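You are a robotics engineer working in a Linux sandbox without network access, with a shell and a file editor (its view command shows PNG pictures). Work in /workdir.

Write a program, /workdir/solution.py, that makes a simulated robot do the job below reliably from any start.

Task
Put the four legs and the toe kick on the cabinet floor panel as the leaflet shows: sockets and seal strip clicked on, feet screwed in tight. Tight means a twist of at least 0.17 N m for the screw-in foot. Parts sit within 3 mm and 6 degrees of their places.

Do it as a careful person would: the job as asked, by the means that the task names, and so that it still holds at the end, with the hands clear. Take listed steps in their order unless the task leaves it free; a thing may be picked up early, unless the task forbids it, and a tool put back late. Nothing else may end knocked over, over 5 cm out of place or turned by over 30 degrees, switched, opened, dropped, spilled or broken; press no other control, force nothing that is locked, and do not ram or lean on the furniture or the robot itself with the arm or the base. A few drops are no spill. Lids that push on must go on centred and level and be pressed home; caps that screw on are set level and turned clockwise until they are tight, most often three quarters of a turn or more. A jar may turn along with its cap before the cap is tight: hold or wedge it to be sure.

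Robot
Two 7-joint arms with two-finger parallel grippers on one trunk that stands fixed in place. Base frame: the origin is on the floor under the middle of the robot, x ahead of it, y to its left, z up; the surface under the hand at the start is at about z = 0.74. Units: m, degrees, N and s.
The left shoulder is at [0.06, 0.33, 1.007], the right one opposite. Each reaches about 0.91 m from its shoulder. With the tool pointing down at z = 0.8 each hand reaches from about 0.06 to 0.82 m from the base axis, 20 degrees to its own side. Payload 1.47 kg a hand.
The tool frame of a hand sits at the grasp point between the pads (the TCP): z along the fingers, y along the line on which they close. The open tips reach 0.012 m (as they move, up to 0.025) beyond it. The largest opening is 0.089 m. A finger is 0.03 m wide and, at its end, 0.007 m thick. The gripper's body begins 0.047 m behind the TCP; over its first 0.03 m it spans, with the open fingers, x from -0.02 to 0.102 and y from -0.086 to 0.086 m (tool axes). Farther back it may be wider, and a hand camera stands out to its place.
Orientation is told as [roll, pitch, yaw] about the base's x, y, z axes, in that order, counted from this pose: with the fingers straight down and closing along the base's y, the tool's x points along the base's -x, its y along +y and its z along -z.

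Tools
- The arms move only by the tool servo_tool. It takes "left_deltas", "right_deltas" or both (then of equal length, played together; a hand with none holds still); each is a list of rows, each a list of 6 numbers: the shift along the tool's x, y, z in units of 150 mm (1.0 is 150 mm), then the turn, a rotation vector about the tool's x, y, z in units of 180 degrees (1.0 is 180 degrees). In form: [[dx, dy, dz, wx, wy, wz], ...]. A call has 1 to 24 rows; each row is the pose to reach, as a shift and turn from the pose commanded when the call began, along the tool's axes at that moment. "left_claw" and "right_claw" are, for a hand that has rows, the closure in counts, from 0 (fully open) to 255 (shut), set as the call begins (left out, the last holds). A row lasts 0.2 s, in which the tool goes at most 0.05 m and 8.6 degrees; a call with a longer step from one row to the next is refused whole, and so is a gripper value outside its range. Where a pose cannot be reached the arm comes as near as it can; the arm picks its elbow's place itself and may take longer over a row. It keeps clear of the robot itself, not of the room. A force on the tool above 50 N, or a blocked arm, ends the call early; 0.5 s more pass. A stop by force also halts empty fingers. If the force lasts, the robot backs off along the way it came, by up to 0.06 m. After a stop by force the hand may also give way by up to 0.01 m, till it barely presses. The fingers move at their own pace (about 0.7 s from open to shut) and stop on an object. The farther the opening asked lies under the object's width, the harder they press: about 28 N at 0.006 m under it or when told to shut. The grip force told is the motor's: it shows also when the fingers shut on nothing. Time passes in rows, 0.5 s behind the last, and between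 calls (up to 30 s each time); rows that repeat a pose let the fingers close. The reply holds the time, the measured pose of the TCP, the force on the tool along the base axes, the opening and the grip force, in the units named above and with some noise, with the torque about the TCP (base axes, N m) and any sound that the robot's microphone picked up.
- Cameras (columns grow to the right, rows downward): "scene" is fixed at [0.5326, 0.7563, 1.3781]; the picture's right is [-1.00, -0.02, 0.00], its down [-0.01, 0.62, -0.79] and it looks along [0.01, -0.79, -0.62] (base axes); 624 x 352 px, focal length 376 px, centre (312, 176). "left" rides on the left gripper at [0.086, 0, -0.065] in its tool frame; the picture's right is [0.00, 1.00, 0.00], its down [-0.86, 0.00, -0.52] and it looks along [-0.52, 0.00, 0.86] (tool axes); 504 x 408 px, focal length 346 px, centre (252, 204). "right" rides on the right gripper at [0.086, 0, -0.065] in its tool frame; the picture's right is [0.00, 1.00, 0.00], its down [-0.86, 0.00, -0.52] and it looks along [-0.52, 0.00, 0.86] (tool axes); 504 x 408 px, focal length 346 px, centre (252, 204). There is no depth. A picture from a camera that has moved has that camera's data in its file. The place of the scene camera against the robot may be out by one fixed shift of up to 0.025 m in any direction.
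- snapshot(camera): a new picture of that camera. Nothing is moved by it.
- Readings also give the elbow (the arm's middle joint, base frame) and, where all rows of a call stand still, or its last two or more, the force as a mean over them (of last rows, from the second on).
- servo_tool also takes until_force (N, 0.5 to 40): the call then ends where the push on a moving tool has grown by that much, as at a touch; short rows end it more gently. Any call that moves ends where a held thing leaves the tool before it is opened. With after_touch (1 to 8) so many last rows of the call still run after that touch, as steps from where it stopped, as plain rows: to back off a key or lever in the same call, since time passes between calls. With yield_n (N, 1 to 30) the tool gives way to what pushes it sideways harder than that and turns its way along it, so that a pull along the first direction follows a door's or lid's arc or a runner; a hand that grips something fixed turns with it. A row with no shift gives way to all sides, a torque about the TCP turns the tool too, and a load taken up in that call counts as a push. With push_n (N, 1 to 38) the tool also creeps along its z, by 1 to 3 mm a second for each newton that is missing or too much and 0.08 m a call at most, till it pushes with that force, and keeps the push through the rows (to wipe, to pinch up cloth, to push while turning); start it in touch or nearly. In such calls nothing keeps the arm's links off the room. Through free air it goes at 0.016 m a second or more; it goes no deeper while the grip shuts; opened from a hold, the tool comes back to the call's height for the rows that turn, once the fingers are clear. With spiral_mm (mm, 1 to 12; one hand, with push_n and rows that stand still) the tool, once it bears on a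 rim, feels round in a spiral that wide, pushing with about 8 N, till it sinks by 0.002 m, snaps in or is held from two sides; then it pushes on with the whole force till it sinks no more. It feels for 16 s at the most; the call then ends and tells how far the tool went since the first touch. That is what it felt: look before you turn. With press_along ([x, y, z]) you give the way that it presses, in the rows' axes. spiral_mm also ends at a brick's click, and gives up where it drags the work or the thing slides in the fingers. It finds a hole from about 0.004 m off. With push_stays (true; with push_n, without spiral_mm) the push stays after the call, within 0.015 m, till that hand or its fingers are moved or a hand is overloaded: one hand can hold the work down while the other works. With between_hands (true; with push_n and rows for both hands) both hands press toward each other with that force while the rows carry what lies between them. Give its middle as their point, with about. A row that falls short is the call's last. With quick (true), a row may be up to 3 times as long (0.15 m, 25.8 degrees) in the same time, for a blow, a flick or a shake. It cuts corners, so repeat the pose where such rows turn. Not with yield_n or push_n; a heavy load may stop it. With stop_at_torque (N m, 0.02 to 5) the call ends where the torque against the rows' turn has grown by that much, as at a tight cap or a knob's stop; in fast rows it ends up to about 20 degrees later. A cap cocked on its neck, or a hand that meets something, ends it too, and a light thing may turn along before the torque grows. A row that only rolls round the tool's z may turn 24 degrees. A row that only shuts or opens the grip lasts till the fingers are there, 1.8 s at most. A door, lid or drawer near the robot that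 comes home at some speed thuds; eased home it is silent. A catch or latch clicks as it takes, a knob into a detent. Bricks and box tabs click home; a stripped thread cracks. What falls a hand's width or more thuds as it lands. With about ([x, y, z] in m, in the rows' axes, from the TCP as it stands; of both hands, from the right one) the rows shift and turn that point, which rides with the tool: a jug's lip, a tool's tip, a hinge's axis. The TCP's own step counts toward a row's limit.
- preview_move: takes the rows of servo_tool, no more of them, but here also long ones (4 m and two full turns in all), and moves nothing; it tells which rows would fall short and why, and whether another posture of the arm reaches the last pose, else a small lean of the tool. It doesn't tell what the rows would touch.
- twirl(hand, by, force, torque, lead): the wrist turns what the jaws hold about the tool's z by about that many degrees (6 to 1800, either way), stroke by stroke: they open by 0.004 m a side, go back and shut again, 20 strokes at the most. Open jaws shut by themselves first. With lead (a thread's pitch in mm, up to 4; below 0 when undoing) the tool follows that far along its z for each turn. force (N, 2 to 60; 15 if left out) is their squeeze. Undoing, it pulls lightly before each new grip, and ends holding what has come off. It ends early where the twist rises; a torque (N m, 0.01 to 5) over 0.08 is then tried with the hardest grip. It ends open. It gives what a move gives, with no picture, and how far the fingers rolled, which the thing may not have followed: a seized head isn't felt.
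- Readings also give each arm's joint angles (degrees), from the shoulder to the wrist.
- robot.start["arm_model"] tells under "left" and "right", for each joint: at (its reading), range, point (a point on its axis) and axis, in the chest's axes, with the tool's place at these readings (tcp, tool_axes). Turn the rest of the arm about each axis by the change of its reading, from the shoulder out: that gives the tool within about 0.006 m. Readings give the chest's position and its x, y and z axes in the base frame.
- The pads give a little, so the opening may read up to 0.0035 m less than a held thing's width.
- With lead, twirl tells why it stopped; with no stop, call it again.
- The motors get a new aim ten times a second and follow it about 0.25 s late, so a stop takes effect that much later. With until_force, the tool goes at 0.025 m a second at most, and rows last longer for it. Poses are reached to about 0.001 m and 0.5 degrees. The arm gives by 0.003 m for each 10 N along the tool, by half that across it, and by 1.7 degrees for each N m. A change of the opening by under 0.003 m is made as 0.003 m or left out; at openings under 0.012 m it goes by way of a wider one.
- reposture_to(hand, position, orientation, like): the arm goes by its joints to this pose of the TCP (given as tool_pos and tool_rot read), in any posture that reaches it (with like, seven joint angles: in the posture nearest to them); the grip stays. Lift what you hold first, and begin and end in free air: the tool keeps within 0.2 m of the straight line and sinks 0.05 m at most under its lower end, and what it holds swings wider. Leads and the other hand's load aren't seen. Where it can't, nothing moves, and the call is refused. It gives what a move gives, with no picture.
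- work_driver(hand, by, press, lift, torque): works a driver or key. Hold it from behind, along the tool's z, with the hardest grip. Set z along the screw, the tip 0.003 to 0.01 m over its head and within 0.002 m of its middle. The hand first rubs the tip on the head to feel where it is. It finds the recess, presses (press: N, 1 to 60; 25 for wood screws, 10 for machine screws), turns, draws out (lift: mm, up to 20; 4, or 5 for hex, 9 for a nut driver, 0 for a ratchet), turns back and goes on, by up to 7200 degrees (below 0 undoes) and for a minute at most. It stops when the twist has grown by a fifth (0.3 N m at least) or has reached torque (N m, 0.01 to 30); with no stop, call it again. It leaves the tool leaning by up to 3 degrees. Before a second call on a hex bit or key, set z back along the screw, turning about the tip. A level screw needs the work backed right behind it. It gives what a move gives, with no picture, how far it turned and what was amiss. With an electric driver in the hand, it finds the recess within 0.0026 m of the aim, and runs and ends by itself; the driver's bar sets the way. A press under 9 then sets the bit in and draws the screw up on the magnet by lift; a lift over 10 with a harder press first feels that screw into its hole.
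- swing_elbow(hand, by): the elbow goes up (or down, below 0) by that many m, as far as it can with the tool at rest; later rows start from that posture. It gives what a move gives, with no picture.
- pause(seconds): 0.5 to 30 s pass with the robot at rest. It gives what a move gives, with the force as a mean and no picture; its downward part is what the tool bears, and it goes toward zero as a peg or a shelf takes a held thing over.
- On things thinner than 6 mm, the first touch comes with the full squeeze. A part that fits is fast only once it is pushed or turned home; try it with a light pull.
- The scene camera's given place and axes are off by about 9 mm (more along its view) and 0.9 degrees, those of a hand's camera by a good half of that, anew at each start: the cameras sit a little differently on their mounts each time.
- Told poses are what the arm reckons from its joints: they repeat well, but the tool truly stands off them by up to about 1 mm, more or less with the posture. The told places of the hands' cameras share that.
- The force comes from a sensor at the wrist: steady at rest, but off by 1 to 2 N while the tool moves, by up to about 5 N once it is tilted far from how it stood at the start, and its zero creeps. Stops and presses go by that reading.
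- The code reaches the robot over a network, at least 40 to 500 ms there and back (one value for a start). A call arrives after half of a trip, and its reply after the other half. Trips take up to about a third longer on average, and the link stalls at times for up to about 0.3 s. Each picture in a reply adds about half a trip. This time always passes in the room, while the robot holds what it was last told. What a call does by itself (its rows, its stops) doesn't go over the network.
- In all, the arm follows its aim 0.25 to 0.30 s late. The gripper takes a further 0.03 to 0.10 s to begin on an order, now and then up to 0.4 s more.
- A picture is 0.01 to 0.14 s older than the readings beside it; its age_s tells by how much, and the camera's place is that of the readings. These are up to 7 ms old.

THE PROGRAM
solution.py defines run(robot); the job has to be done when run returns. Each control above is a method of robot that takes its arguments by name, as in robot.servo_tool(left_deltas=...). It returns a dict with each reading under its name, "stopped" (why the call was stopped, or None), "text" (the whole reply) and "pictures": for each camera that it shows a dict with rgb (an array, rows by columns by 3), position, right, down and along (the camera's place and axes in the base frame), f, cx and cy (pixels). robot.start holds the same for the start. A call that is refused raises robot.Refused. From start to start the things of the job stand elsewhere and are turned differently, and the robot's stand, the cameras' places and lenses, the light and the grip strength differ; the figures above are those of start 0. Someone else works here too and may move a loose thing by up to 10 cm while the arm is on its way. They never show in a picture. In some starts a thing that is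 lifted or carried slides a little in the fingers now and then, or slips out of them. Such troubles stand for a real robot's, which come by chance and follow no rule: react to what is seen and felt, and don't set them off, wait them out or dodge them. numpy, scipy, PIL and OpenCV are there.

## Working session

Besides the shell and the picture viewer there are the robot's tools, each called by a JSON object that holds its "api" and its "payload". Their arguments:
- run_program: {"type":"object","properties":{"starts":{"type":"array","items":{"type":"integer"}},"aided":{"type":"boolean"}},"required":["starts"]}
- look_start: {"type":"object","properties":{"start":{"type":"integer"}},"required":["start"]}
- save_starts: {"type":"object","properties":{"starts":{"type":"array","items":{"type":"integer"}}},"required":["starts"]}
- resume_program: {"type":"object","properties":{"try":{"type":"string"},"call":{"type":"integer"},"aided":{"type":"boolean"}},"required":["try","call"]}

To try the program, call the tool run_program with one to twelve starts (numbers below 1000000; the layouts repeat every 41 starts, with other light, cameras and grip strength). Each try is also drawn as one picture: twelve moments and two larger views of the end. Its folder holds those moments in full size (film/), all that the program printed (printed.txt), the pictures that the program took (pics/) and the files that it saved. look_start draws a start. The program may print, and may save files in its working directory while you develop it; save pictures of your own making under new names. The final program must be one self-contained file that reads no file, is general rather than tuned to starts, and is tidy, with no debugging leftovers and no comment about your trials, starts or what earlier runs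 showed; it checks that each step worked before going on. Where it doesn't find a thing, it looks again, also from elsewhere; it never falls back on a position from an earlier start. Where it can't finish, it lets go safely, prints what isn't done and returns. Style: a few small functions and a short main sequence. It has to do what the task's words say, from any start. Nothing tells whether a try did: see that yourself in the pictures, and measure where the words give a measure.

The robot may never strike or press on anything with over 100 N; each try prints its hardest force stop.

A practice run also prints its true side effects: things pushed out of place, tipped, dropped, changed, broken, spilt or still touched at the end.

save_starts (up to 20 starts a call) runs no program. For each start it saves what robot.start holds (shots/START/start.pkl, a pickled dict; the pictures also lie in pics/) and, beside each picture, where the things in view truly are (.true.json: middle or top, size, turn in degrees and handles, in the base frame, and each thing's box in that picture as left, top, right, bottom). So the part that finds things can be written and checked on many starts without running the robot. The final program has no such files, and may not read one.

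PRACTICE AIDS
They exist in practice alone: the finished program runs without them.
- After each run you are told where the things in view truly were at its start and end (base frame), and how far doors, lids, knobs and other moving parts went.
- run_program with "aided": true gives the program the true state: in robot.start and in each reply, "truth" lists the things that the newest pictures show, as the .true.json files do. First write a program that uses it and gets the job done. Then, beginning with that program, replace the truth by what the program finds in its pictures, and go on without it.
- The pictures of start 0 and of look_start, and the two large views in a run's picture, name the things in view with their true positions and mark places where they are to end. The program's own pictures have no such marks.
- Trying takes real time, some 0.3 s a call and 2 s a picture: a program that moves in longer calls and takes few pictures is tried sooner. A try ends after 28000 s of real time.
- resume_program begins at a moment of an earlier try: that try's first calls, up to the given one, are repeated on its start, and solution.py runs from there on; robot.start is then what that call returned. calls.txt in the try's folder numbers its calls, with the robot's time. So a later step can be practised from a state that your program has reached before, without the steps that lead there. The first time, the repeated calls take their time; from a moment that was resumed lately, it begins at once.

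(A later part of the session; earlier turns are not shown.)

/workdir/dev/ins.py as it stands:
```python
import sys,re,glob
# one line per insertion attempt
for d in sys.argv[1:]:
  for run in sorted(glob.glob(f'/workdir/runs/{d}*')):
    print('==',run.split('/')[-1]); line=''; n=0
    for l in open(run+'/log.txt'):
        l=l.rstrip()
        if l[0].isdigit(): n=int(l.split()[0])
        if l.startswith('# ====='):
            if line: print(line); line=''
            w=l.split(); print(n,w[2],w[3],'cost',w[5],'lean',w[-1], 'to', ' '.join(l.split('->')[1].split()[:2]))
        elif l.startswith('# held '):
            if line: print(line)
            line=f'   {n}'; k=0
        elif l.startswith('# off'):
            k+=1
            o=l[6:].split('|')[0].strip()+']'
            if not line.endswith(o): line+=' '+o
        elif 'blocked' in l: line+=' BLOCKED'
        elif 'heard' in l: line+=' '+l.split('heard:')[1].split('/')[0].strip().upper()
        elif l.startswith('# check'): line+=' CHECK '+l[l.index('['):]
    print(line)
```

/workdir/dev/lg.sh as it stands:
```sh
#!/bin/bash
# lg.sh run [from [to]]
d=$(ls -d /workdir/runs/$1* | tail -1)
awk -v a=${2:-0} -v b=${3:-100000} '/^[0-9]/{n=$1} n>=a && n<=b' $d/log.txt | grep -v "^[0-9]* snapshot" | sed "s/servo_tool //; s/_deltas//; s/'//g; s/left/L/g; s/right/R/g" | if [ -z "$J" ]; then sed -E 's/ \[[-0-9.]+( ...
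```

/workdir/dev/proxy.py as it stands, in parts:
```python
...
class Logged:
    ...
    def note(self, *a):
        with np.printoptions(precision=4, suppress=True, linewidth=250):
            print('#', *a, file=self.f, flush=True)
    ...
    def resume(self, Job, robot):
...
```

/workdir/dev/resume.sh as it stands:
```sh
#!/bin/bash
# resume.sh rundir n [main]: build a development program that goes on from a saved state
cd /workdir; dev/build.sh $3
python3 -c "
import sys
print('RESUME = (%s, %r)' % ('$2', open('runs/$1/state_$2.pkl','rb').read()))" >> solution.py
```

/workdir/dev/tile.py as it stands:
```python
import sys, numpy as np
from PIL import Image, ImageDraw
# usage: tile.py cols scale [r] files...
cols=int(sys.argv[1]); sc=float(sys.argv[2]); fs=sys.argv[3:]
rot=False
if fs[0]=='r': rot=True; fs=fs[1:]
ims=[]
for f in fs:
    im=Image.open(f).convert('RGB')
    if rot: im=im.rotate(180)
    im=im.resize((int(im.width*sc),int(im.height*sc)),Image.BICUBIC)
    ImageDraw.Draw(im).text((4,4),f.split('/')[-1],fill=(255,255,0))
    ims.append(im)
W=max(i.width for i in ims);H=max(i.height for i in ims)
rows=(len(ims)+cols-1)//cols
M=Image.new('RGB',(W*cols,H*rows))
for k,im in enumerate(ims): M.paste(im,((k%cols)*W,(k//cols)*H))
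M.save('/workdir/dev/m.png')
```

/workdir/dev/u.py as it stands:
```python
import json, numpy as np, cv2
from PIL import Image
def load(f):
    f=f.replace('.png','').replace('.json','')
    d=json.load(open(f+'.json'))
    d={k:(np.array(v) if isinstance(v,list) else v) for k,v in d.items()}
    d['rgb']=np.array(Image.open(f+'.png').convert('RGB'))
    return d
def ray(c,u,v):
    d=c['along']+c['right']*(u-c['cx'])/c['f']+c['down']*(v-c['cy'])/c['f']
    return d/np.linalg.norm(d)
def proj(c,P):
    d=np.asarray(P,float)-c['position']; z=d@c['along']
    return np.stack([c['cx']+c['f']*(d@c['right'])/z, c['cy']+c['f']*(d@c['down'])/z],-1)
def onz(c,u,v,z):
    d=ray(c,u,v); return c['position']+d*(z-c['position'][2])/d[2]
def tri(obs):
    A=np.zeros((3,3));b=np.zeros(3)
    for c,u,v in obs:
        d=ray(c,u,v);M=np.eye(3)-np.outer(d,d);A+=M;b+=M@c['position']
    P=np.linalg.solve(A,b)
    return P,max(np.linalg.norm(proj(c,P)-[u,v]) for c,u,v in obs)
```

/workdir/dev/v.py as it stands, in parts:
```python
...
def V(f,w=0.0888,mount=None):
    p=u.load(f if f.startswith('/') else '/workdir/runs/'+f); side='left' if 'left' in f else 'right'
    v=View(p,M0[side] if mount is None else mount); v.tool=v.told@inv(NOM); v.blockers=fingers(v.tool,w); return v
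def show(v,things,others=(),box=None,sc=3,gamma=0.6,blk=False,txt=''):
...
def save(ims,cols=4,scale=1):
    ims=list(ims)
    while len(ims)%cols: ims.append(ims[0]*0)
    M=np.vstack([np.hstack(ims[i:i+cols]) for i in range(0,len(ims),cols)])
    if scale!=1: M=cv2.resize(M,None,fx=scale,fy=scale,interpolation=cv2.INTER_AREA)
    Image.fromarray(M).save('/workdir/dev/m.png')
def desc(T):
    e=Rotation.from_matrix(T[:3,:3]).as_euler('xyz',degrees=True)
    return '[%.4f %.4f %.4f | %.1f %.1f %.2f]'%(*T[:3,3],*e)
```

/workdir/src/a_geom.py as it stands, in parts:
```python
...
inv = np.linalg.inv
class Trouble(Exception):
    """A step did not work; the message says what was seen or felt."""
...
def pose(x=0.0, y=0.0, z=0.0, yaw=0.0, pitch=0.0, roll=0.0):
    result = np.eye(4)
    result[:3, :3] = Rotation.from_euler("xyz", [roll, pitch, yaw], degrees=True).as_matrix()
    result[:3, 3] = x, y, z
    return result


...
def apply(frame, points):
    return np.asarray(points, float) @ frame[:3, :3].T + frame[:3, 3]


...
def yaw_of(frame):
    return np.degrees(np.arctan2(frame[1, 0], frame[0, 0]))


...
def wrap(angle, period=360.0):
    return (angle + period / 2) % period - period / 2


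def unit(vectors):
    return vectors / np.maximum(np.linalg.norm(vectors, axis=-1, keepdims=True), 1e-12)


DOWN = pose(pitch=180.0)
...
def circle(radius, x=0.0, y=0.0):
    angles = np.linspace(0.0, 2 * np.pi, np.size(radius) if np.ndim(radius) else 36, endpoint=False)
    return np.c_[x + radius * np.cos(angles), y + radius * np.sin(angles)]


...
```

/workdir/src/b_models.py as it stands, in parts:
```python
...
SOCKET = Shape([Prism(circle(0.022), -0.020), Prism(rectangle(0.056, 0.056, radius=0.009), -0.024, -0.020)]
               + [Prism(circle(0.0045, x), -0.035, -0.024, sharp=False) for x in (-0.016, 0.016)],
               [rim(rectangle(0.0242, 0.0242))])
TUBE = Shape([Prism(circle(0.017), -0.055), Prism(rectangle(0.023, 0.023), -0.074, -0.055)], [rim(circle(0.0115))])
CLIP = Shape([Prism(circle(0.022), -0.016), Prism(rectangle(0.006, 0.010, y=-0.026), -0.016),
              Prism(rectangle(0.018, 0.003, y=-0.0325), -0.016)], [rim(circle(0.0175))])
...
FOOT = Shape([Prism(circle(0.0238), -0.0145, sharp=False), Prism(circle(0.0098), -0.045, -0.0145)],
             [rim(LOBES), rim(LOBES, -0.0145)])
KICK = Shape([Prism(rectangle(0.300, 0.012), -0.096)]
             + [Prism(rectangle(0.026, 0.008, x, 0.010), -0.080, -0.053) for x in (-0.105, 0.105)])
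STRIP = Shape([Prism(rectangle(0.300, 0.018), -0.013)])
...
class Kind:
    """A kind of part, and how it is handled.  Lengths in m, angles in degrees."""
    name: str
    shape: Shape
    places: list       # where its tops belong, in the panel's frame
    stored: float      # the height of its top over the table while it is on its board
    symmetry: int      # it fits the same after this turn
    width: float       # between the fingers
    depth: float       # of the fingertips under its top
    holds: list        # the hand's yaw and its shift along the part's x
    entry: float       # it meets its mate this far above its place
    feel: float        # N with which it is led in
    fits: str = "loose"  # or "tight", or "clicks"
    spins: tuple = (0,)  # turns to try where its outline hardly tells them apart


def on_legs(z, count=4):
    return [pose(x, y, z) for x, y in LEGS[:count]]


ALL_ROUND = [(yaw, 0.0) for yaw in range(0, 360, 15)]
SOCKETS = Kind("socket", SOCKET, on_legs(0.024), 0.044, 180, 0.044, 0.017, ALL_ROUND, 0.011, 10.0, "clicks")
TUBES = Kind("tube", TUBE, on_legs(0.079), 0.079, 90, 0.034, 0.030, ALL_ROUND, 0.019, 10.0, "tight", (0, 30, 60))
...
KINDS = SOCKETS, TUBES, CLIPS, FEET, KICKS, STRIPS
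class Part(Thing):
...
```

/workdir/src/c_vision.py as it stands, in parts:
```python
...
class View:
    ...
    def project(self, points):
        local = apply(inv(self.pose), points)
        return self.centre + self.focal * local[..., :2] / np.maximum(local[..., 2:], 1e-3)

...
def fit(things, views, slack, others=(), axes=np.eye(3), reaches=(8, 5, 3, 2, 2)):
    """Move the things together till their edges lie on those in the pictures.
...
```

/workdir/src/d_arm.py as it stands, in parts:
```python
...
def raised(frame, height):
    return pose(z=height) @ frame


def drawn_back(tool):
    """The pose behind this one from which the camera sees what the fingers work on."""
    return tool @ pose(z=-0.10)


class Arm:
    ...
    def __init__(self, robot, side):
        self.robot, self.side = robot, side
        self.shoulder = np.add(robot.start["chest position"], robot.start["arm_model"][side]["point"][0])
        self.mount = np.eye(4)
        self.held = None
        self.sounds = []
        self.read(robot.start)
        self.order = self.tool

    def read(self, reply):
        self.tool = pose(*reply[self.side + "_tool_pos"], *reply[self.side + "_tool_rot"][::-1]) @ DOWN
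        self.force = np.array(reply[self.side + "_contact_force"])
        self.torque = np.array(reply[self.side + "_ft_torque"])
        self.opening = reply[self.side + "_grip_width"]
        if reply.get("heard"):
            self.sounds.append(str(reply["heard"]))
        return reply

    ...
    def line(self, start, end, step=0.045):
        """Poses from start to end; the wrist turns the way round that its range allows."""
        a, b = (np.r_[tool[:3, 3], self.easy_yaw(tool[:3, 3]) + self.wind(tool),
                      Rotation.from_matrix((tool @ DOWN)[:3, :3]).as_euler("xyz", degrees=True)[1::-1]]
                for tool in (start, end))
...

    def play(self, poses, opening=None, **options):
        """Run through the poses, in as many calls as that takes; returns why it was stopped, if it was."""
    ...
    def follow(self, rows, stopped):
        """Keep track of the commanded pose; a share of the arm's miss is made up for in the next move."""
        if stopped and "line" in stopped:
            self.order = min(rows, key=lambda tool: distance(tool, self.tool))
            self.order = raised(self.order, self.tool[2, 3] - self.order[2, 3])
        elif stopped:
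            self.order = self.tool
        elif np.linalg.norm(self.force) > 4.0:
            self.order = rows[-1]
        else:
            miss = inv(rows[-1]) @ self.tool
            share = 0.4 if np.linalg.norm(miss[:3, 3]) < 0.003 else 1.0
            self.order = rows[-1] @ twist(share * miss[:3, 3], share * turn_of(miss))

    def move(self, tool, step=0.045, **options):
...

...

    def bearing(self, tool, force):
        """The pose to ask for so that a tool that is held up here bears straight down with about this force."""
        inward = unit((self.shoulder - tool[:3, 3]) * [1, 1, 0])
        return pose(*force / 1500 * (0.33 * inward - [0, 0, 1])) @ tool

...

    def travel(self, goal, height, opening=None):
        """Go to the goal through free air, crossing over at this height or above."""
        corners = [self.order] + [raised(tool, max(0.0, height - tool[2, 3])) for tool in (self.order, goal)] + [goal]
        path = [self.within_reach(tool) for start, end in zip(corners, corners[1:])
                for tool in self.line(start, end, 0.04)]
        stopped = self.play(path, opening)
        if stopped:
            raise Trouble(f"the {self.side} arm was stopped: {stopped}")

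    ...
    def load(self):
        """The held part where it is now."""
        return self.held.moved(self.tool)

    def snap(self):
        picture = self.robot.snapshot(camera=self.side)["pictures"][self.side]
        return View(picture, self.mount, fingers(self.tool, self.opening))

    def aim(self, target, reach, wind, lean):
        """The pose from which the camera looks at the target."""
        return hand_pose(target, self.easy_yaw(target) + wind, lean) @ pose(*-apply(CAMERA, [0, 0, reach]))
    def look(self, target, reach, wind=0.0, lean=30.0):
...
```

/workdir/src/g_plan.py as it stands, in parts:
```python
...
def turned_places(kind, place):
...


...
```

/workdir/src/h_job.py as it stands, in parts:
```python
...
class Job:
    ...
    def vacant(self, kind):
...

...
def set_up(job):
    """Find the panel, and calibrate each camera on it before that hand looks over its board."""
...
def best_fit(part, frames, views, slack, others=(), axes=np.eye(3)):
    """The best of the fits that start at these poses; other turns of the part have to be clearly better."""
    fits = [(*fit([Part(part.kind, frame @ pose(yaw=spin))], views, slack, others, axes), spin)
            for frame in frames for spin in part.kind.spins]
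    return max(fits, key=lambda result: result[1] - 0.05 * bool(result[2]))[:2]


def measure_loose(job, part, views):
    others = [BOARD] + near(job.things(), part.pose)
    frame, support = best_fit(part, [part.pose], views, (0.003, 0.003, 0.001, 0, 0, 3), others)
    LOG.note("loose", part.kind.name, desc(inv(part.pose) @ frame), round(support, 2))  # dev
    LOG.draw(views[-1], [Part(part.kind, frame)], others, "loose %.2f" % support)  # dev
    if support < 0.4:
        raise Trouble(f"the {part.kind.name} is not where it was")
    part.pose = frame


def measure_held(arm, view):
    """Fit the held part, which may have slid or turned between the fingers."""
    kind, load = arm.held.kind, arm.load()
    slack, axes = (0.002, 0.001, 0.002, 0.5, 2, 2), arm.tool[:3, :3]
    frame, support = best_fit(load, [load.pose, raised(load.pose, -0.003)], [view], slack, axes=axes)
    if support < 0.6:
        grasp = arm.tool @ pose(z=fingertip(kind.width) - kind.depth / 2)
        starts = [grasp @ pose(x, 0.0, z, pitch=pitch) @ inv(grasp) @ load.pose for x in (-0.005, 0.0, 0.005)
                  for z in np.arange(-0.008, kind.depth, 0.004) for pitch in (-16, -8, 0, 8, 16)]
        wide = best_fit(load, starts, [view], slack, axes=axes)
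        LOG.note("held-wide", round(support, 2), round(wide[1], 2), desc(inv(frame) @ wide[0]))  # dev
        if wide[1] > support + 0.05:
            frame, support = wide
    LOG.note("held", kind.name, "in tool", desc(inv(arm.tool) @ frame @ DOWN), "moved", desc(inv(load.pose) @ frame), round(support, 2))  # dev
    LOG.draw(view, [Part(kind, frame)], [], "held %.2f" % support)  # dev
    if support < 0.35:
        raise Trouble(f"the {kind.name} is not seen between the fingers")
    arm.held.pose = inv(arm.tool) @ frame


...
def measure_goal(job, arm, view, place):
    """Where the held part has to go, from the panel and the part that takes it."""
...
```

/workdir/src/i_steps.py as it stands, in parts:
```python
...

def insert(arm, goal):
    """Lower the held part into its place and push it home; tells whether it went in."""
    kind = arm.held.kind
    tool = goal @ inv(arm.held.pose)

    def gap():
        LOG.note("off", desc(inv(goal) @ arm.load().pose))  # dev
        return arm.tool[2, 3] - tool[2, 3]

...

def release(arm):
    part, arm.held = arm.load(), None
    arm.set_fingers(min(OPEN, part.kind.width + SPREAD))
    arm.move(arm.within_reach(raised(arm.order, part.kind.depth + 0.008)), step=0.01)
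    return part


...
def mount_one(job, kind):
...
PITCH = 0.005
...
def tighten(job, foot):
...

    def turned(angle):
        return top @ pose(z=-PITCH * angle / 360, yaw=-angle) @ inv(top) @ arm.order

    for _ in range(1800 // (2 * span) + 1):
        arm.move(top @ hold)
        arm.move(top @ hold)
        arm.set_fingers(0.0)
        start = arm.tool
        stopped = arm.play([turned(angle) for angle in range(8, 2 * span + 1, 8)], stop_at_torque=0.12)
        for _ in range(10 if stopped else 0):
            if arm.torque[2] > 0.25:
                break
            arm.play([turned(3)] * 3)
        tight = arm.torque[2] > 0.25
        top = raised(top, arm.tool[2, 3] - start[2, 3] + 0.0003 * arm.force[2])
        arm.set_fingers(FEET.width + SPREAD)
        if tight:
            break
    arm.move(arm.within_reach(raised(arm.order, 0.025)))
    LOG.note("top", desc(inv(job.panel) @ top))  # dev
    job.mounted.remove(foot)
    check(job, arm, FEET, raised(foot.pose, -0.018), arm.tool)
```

```bash
cd /workdir; ls runs/017_start0/pics; cat > dev/t9.py <<'EOF'
exec(open('/workdir/dev/v.py').read())
st=pickle.load(open('/workdir/runs/015_start0/state_158.pkl','rb'))
ims=[]
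for f in sorted(glob.glob('/workdir/runs/017_start0/pics/*_left.png'))[1:]:
    v=V(f,0.034,st['mounts'][0])
    e=[6.3,-3.7,-60.3]
    held=pose(0.0017,0.0003,-0.0036,e[2],e[1],e[0])@inv(DOWN)
    fr=v.tool@held
    for sl in (2,5,10):
        for sp in (-6,-3,0,3,6):
            g,s=fit([Part(TUBES,fr@pose(yaw=sp))],[v],(0.002,0.001,0.002,0.5,2,sl),axes=v.tool[:3,:3])
            print(sl,sp,desc(inv(fr)@g),round(s,3))
    c=v.project(apply(fr,[[0,0,-0.066]]))[0]
    ims+= [show(v,[Part(TUBES,g)],box=(*c,40),gamma=0.5),show(v,[Part(TUBES,pose(z=1)@g)],box=(*c,40),gamma=0.5)]
save(ims,4,0.8)
EOF
python3 dev/t9.py
```

```text
192_left.json
192_left.png
194_left.json
194_left.png
202_left.json
202_left.png
382_left.json
382_left.png
2 -6 [0.0001 -0.0002 0.0010 | 0.3 0.2 -6.01] 0.07
2 -3 [0.0001 -0.0002 0.0010 | 0.3 0.2 -3.00] 0.07
2 0 [0.0002 -0.0002 0.0010 | 0.3 0.2 -0.02] 0.07
2 3 [0.0001 -0.0002 0.0010 | 0.3 0.2 2.96] 0.064
2 6 [0.0001 -0.0001 0.0010 | 0.2 0.1 5.98] 0.081
5 -6 [0.0001 -0.0001 0.0010 | 0.3 0.2 -5.88] 0.068
5 -3 [0.0001 -0.0002 0.0010 | 0.3 0.2 -2.96] 0.071
5 0 [0.0002 -0.0002 0.0010 | 0.3 0.2 -0.06] 0.073
5 3 [0.0001 -0.0001 0.0010 | 0.2 0.1 2.93] 0.064
5 6 [0.0002 -0.0002 0.0010 | 0.3 0.1 6.05] 0.072
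10 -6 [0.0002 -0.0002 0.0010 | 0.4 0.2 -5.29] 0.063
10 -3 [0.0003 -0.0001 0.0011 | 0.6 -0.1 0.14] 0.059
10 0 [0.0002 -0.0002 0.0010 | 0.4 0.2 0.51] 0.07
10 3 [0.0002 -0.0002 0.0010 | 0.3 0.1 3.38] 0.069
10 6 [0.0002 -0.0001 0.0010 | 0.3 -0.1 7.28] 0.076
2 -6 [-0.0009 0.0007 0.0016 | 0.3 0.1 -5.54] 0.701
2 -3 [-0.0009 0.0008 0.0017 | 0.3 0.2 -2.96] 0.739
2 0 [-0.0009 0.0007 0.0016 | 0.2 0.1 -0.14] 0.714
2 3 [-0.0009 0.0007 0.0016 | 0.2 0.0 2.95] 0.687
2 6 [-0.0009 0.0007 0.0016 | 0.2 0.0 5.86] 0.678
5 -6 [-0.0009 0.0007 0.0017 | 0.3 0.1 -4.09] 0.74
5 -3 [-0.0009 0.0008 0.0017 | 0.3 0.2 -2.89] 0.731
5 0 [-0.0008 0.0008 0.0017 | 0.2 0.2 -1.41] 0.727
5 3 [-0.0008 0.0007 0.0016 | 0.2 0.0 2.49] 0.689
5 6 [-0.0009 0.0007 0.0017 | 0.2 0.0 5.42] 0.668
10 -6 [-0.0009 0.0008 0.0017 | 0.3 0.1 -3.69] 0.74
10 -3 [-0.0009 0.0008 0.0017 | 0.3 0.2 -2.87] 0.739
10 0 [-0.0008 0.0008 0.0017 | 0.2 0.3 -2.38] 0.74
10 3 [-0.0008 0.0007 0.0016 | 0.2 0.1 1.27] 0.688
10 6 [-0.0008 0.0007 0.0016 | 0.1 0.1 5.04] 0.668
2 -6 [-0.0008 0.0006 0.0016 | 0.6 0.4 -5.50] 0.74
2 -3 [-0.0008 0.0006 0.0016 | 0.6 0.4 -3.12] 0.727
2 0 [-0.0008 0.0005 0.0016 | 0.5 0.3 -0.11] 0.698
2 3 [-0.0008 0.0006 0.0016 | 0.5 0.2 2.94] 0.677
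2 6 [-0.0008 0.0006 0.0016 | 0.5 0.2 5.90] 0.664
5 -6 [-0.0008 0.0006 0.0016 | 0.6 0.3 -4.61] 0.735
5 -3 [-0.0008 0.0006 0.0016 | 0.6 0.4 -3.28] 0.725
5 0 [-0.0008 0.0006 0.0016 | 0.5 0.3 -0.95] 0.712
5 3 [-0.0008 0.0005 0.0016 | 0.5 0.2 2.53] 0.682
5 6 [-0.0008 0.0006 0.0016 | 0.5 0.2 5.53] 0.666
10 -6 [-0.0008 0.0006 0.0016 | 0.6 0.3 -4.27] 0.733
10 -3 [-0.0008 0.0006 0.0016 | 0.6 0.4 -3.32] 0.73
10 0 [-0.0008 0.0007 0.0017 | 0.5 0.4 -2.54] 0.726
10 3 [-0.0008 0.0006 0.0016 | 0.4 0.3 1.51] 0.669
10 6 [-0.0008 0.0006 0.0016 | 0.5 0.2 5.11] 0.672
```

View /workdir/dev/m.png

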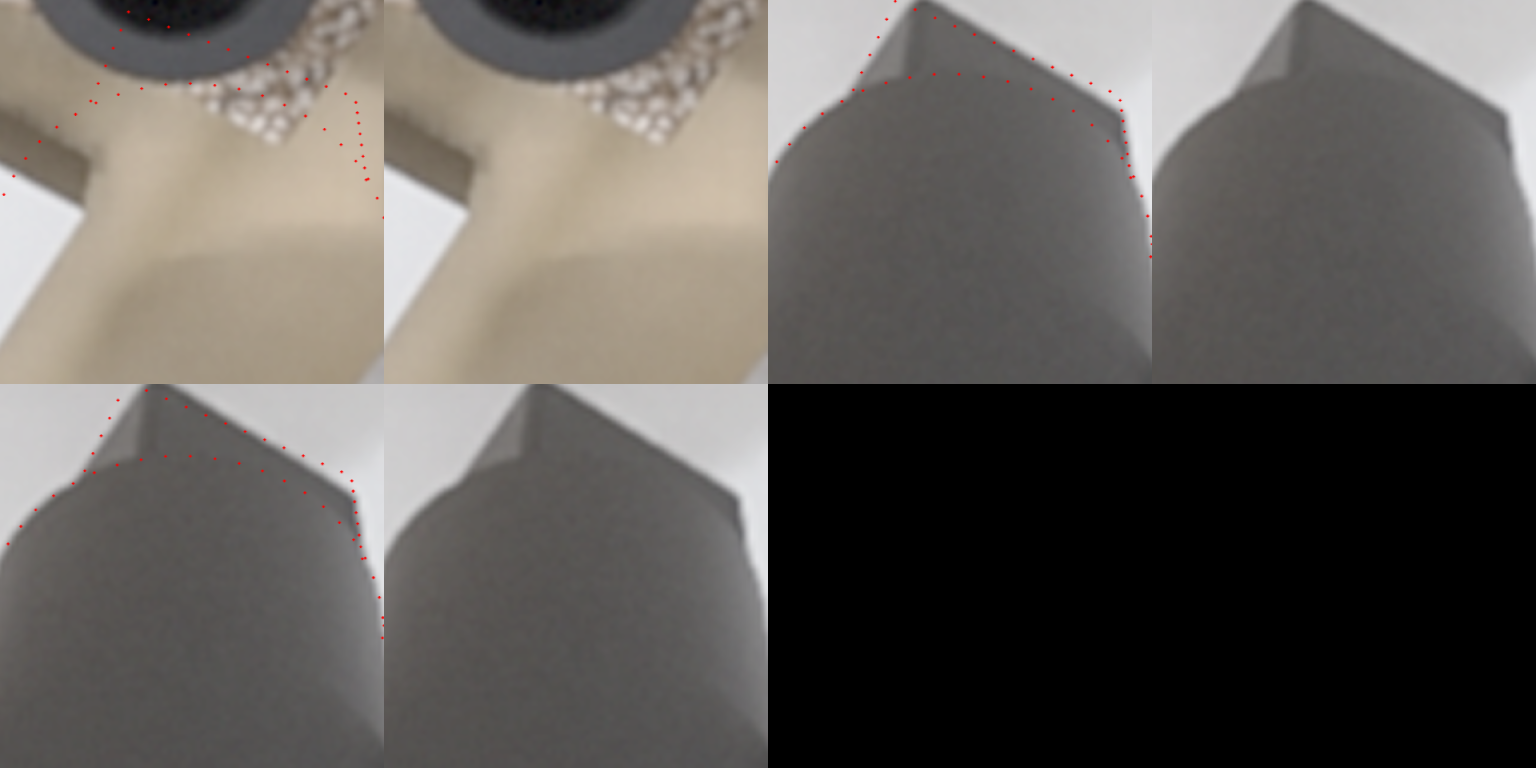

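```bash
cd /workdir; for r in runs/014_* runs/015_*; do awk -v r=$r '/^[0-9]/{n=$1} /^# held /{split($0,a,"moved \\["); split(a[2],b," "); if (b[1]^2+b[2]^2+b[3]^2>9 || b[5]^2+b[6]^2>4) print r,n,$3,a[2]}' $r/log.txt; done; dev/lg.sh 014_start1 315 330; python3 dev/tile.py 4 1 runs/015_start1/fit_0668* runs/015_start3/fit_055* runs/015_start1/film/*11*; ls runs/015_start1/film
```

```text
runs/015_start0 179 tube -0.9 1.4 -0.5 | -2.5 -1.0 -1.0] 0.75
runs/015_start0 625 seal -0.0 -0.8 -3.4 | -0.0 0.0 -0.1] 0.83
runs/015_start6 422 foot -2.5 2.7 -1.2 | -0.6 -0.2 0.5] 0.7
runs/015_start6 491 foot 0.9 2.3 -1.8 | -1.1 0.3 0.9] 0.7
runs/015_start9 215 clip -0.4 0.0 -1.0 | -1.8 1.8 1.4] 0.63
# panel [638.9 -1.5 757.9 | 0.1 0.0 -90.1] 0.86
# check tube [0.1 0.2 -0.4 | -0.0 0.0 -0.1] 0.86
# STATE 315
# ===== tube R cost 1.2 [745.4 -229.0 819.0 | 0.0 -0.0 0.3] -> [105.0 -55.0 79.0 | 0.0 0.0 0.0] lean 7
316 R_claw=0,R=17 t=665.3 | [0.7324,-0.2334,0.9138] [-0.1,6.9,-164.8] [-0.2,-1.1,0.3] [0.14,-0.02,0.04] 0.0885 >> stops so far: 1
# loose tube [-0.5 0.0 0.1 | -0.0 -0.0 0.0] 0.82
318 R_claw=105,R=2 t=667.4 | [0.7438,-0.229,0.8546] [-0.1,6.9,-164.7] [-0.5,-0.7,0.4] [0.08,-0.07,0.04] 0.0525 >> stops so far: 1
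319 until_force=6,R=9 t=670.2 | [0.7438,-0.2292,0.8134] [-0.1,6.9,-164.7] [-0.1,-0.9,0.1] [0.12,-0.02,0.04] 0.0525 >> stops so far: 1
320 R=1 t=671.4 | [0.7438,-0.2291,0.8139] [-0.1,6.9,-164.7] [-0.1,-1.1,0.0] [0.15,-0.02,0.05] 0.0525 >> stops so far: 1
321 R_claw=254,R=1 t=673.5 | [0.7436,-0.2292,0.8142] [-0.1,7.3,-164.7] [-0.3,-1.1,0.2] [0.16,-0.02,0.04] 0.0336 >> stops so far: 1
322 R=4 t=675.9 | [0.7435,-0.2295,0.8393] [-0.1,7.3,-164.7] [0.0,-0.9,-0.4] [0.12,0.02,0.04] 0.0324 >> stops so far: 1
323 R=17 t=680.3 | [0.5802,-0.0933,0.9317] [0.3,7.2,105.1] [-0.1,-0.4,-0.1] [0.06,-0.02,0.03] 0.0324 >> stops so far: 1
# held tube [0.1 0.1 -0.2 | -0.1 0.9 -1.8] [-0.0 -0.1 0.3 | -0.1 -1.0 1.8] [0.301  0.2748 0.2932 0.2812 0.2821 0.2631]
325 L=1 t=682.3 | [0.3002,0.478,1.067] [-0.1,0.1,179.8] [0.0,0.5,0.4] [-0.07,-0.03,-0.01] 0.0885 >> stops so far: 1
326 R=1 t=683.7 | [0.5797,-0.0935,0.9622] [-0.1,7.1,105.2] [-0.5,-0.8,-0.4] [0.12,-0.07,0.04] 0.0324 >> stops so far: 1
327 R=15 t=687.8 | [0.2993,-0.4779,1.0367] [0.1,0.0,179.8] [-0.1,-0.7,-0.3] [0.1,-0.03,0.02] 0.0324 >> stops so far: 1
00_0s.png
01_46s.png
02_112s.png
03_167s.png
04_234s.png
05_366s.png
06_508s.png
07_776s.png
08_910s.png
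09_1067s.png
10_1326s.png
11_1534s.png
```

View /workdir/dev/m.png

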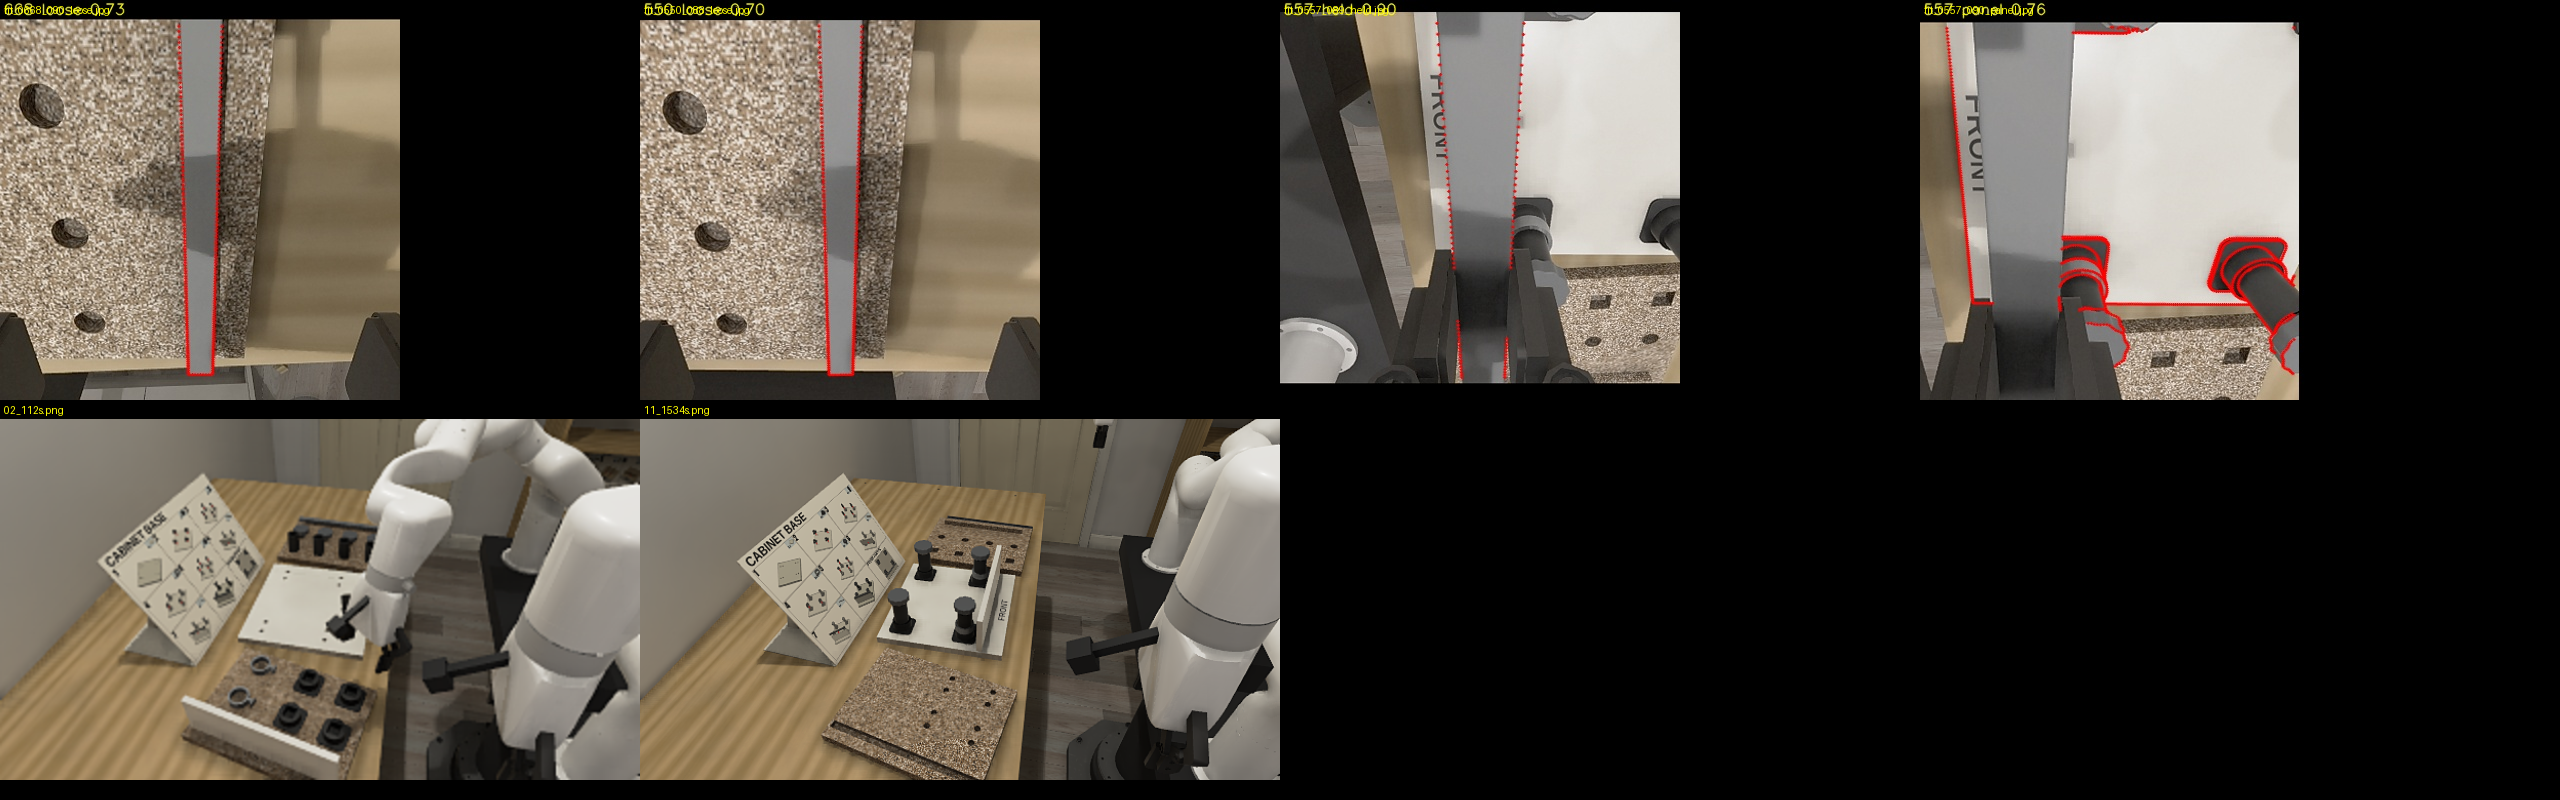

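```bash
cd /workdir; python3 - <<'EOF'
import re
def sub(f, a, b):
    s=open(f).read(); assert a in s, (f,a); open(f,'w').write(s.replace(a,b))
# ---- models
s=open('src/b_models.py').read()
i=s.index('    entry: float'); j=s.index('def on_legs')
s=s[:i]+'''    entry: float       # it meets its mate this far above its place
    inside: float      # and is past the chamfer this far above it
    play: float        # it is turned this much each way where it catches
    fits: str = "loose"  # or "snug", or "clicks"
    spins: tuple = (0,)  # turns to try where its outline hardly tells them apart


'''+s[j:]
i=s.index('SOCKETS = Kind'); j=s.index('KINDS = ')
s=s[:i]+'''SOCKETS = Kind("socket", SOCKET, on_legs(0.024), 0.044, 180, 0.044, 0.017, ALL_ROUND, 0.011, 0.0075, 2.0, "clicks")
TUBES = Kind("tube", TUBE, on_legs(0.079), 0.079, 90, 0.034, 0.032, ALL_ROUND, 0.019, 0.012, 6.0, "snug",
             (0, 15, 30, 45, 60, 75))
CLIPS = Kind("clip", CLIP, on_legs(0.040, 2), 0.036, 360, 0.044, 0.014,
             [hold for hold in ALL_ROUND if abs(wrap(hold[0], 180)) >= 45], 0.055, 0.050, 2.0)
FEET = Kind("foot", FOOT, on_legs(0.117), 0.051, 30, 0.049, 0.024, ALL_ROUND, 0.008, 0.003, 4.0, spins=(0, 10, 20))
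KICKS = Kind("toe kick", KICK, [pose(0.0, -0.0977, 0.096)], 0.104, 360, 0.012, 0.036,
             [(180, 0.035), (0, -0.035)], 0.024, 0.017, 0.7, "snug")
STRIPS = Kind("seal strip", STRIP, [pose(0.0, -0.0977, 0.100)], 0.041, 180, 0.018, 0.017,
              [(0, 0.0), (180, 0.0)], 0.009, 0.004, 0.7, "clicks")
'''+s[j:]
open('src/b_models.py','w').write(s)
# ---- arm
sub('src/d_arm.py','''        self.sounds = []
''','''        self.sounds = []
        self.idle_force = np.zeros(3)
''')
sub('src/d_arm.py','''np.array(reply[self.side + "_contact_force"])''','''reply[self.side + "_contact_force"] - self.idle_force''')
sub('src/d_arm.py','''np.linalg.norm(self.force) > 4.0''','''np.linalg.norm(self.force) > 2.5''')
s=open('src/d_arm.py').read()
i=s.index('    def bearing'); j=s.index('    def travel')
s=s[:i]+'''    def bear(self, force):
        """Bring the downward push nearer to this force, and give way to what pushes from the side."""
        inward = unit((self.shoulder - self.tool[:3, 3]) * [1, 1, 0])
        lack = np.clip(force - self.force[2], -8.0, 8.0)
        shift = lack / 1700 * (0.33 * inward - [0, 0, 1]) + self.force * [1, 1, 0] / 2500
        path = self.line(self.order, pose(*shift) @ self.order, 0.002)
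        self.play(path + path[-1:])

    def relax(self):
        self.move(self.tool, step=0.005)

    def turn(self, pivot, angle, step, sink=0.0, **options):
        """Turn about the upright line through the pivot."""
        axis, count = pose(*pivot), int(np.ceil(abs(angle) / step))
        return self.play([axis @ pose(z=-sink * k / count, yaw=angle * k / count) @ inv(axis) @ self.order
                          for k in range(1, count + 1)], **options)

'''+s[j:]
s=s.replace('''    def snap(self):
''','''    def snap(self):
        """Come to rest in free air and take a picture."""
        self.read(self.robot.pause(seconds=0.5))
        self.idle_force += self.force
        self.force = np.zeros(3)
''')
open('src/d_arm.py','w').write(s)
sub('src/h_job.py','''slack, axes = (0.002, 0.001, 0.002, 0.5, 2, 2), arm.tool[:3, :3]''','''slack, axes = (0.002, 0.001, 0.002, 0.5, 2, 10), arm.tool[:3, :3]''')
sub('src/h_job.py','''result[1] - 0.05 * bool(result[2])''','''result[1] - 0.03 * bool(result[2])''')
sub('src/h_job.py','''    if support < 0.4:
        raise Trouble(f"the {part.kind.name} is not where it was")''','''    if support < 0.3:
        raise Trouble(f"the {part.kind.name} is not where it was")''')
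s=open('src/i_steps.py').read()
i=s.index('def insert'); j=s.index('def release')
s=s[:i]+'''def gap(arm, goal):
    """How far the held part is above its goal."""
    return arm.load().pose[2, 3] - goal[2, 3]


def lead_in(arm, goal):
    """Lower the held part into its mate; where it catches, turn it a little under a light push."""
    kind = arm.held.kind
    tool = goal @ inv(arm.held.pose)
    arm.move(raised(tool, kind.entry + 0.004), step=0.015)
    arm.move(raised(tool, kind.entry + 0.002))
    arm.move(raised(tool, kind.inside - 0.003), step=0.0015, until_force=3)
    LOG.note("off", desc(inv(goal) @ arm.load().pose))  # dev
    for turn in (0.0, kind.play, -2 * kind.play):
        if gap(arm, goal) < kind.inside:
            break
        arm.bear(8.0)
        if turn:
            arm.turn(goal[:3, 3], turn, kind.play / 6, stop_at_torque=0.2)
        LOG.note("off", desc(inv(goal) @ arm.load().pose))  # dev
    return gap(arm, goal) < kind.inside


def push_home(arm, goal):
    """Push the held part down, step by step, till it clicks or is at its place."""
    kind = arm.held.kind
    if gap(arm, goal) > 0.008:
        arm.move(raised(arm.order, 0.002 - gap(arm, goal)), step=0.004, until_force=6)
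    for _ in range(16):
        firm = arm.force[2] > {"loose": 1.5, "snug": 10.0, "clicks": 37.0}[kind.fits]
        if arm.sounds or arm.force[2] > 37.0 or gap(arm, goal) < (0.003 if firm else -0.008):
            break
        arm.bear(arm.force[2] + (3.0 if kind.fits == "loose" else 6.0))
    LOG.note("off", desc(inv(goal) @ arm.load().pose), "F %.0f" % arm.force[2])  # dev
    arm.relax()


def seat(job, arm, place, hold):
    """Put the held part in its place; where it does not go in, try round about, then look again."""
    kind = arm.held.kind
    for radius in (0.002, 0.0012, 0.003):
        view = job.look(arm, drawn_back(job.panel @ place @ hold))
        measure_held(arm, view)
        place = min(turned_places(kind, place),
                    key=lambda turned: abs(wrap(yaw_of(job.panel @ turned) - yaw_of(arm.load().pose))))
        hold = inv(arm.held.pose)
        goal = measure_goal(job, arm, view, place)
        arm.move(raised(goal @ hold, kind.entry + 0.012))
        arm.sounds.clear()
        for x, y in [(0.0, 0.0), *circle(np.full(6, radius))]:
            if lead_in(arm, goal @ pose(x, y)):
                push_home(arm, goal)
                return place
            arm.move(raised(arm.tool, 0.006), step=0.005)
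    raise Trouble(f"the {kind.name} does not go in")


'''+s[j:]
s=s.replace('''    def turned(angle):
        return top @ pose(z=-PITCH * angle / 360, yaw=-angle) @ inv(top) @ arm.order

''','')
s=s.replace('''arm.play([turned(angle) for angle in range(8, 2 * span + 1, 8)], stop_at_torque=0.12)''','''arm.turn(top[:3, 3], -2 * span, 8.0, PITCH * 2 * span / 360, stop_at_torque=0.12)''')
s=s.replace('''arm.play([turned(3)] * 3)''','''arm.turn(top[:3, 3], -3.0, 1.0)''')
s=s.replace("raised(foot.pose, -0.018)","pose(*foot.pose[:2, 3], 0.101, yaw_of(foot.pose))")
open('src/i_steps.py','w').write(s)
EOF
dev/build.sh; python3 - <<'EOF'
s=open('/workdir/dev/ins.py').read()
s=s.replace("""o=l[6:].split('|')[0].strip()+']'""","""o=l[6:].split('|')[0].strip()+' '+l.split(']')[0].split()[-1]+'d]'+l.split(']')[1].replace(' ','')""")
s=s.replace("""line+=' CHECK '+l[l.index('['):]""","""line+=' CHECK '+l[l.index('['):].split('|')[0]+l.split()[-1]
        elif l.startswith('# TROUBLE'): line+=' '+l""")
open('/workdir/dev/ins.py','w').write(s)
EOF
dev/resume.sh 015_start20 46; cat > dev/short_main.py <<'EOF'
def run(robot):
    robot = Logged(robot)
    job = LOG.resume(Job, robot)
    if job.panel is None:
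        set_up(job)
    for kind in KINDS[:2]:
        while job.vacant(kind):
            LOG.save(job)
            mount_one(job, kind)
EOF
dev/resume.sh 015_start20 46 dev/short_main.py
```

```text
1098 solution.py
1098 solution.py
1092 solution.py
```

{"api": "resume_program", "payload": {"try": "015_start20", "call": 46}}

```text
start 20: the program ran to its end; ended at 484 s after 271 calls; force stops 0; side effects: none; picture: runs/018_start20/film.png
truly, at the start (base frame, m): cabinet floor panel middle [0.389, 0.006, 0.749], turned 90.0 degrees; leg tube middle [0.313, -0.232, 0.782], turned -95.0 degrees; leg tube middle [0.391, -0.238, 0.782], turned -95.0 degrees; leg tube middle [0.468, -0.245, 0.782], turned -95.0 degrees; leg tube middle [0.546, -0.251, 0.782], turned -95.0 degrees; toe kick clip middle [0.53, 0.322, 0.768], turned -88.0 degrees; toe kick clip middle [0.533, 0.232, 0.768], turned -88.0 degrees; toe kick middle [0.439, 0.397, 0.796], turned -178.0 degrees; leg socket middle [0.329, 0.316, 0.766], turned -88.0 degrees; screw-in foot middle [0.306, -0.311, 0.768], turned -95.0 degrees; leg socket middle [0.332, 0.226, 0.766], turned -88.0 degrees; screw-in foot middle [0.384, -0.318, 0.768], turned -95.0 degrees; leg socket middle [0.421, 0.319, 0.766], turned -88.0 degrees; screw-in foot middle [0.462, -0.324, 0.768], turned -95.0 degrees; leg socket middle [0.424, 0.229, 0.766], turned -88.0 degrees; screw-in foot middle [0.539, -0.331, 0.768], turned -95.0 degrees
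truly, at the end (base frame, m): cabinet floor panel middle [0.388, 0.006, 0.749], turned 90.0 degrees; leg tube middle [0.287, 0.111, 0.801], turned 90.0 degrees; leg tube middle [0.287, -0.098, 0.8], turned 179.0 degrees; leg tube middle [0.443, 0.111, 0.8], turned -90.0 degrees; leg tube middle [0.442, -0.099, 0.8], turned -89.0 degrees; toe kick clip middle [0.53, 0.322, 0.768], turned -88.0 degrees; toe kick middle [0.439, 0.397, 0.796], turned -178.0 degrees; leg socket middle [0.443, 0.111, 0.765], turned 90.0 degrees; leg socket middle [0.287, -0.098, 0.765], turned 90.0 degrees; leg socket middle [0.443, -0.099, 0.765], turned -90.0 degrees; screw-in foot middle [0.462, -0.324, 0.768], turned -95.0 degrees; leg socket middle [0.288, 0.111, 0.765], turned -90.0 degrees; seal strip middle [0.416, -0.404, 0.774], turned -5.0 degrees; socket board middle [0.441, 0.31, 0.75], turned -88.0 degrees; leg leaflet middle [0.764, 0.007, 0.873], turned -89.0 degrees
```

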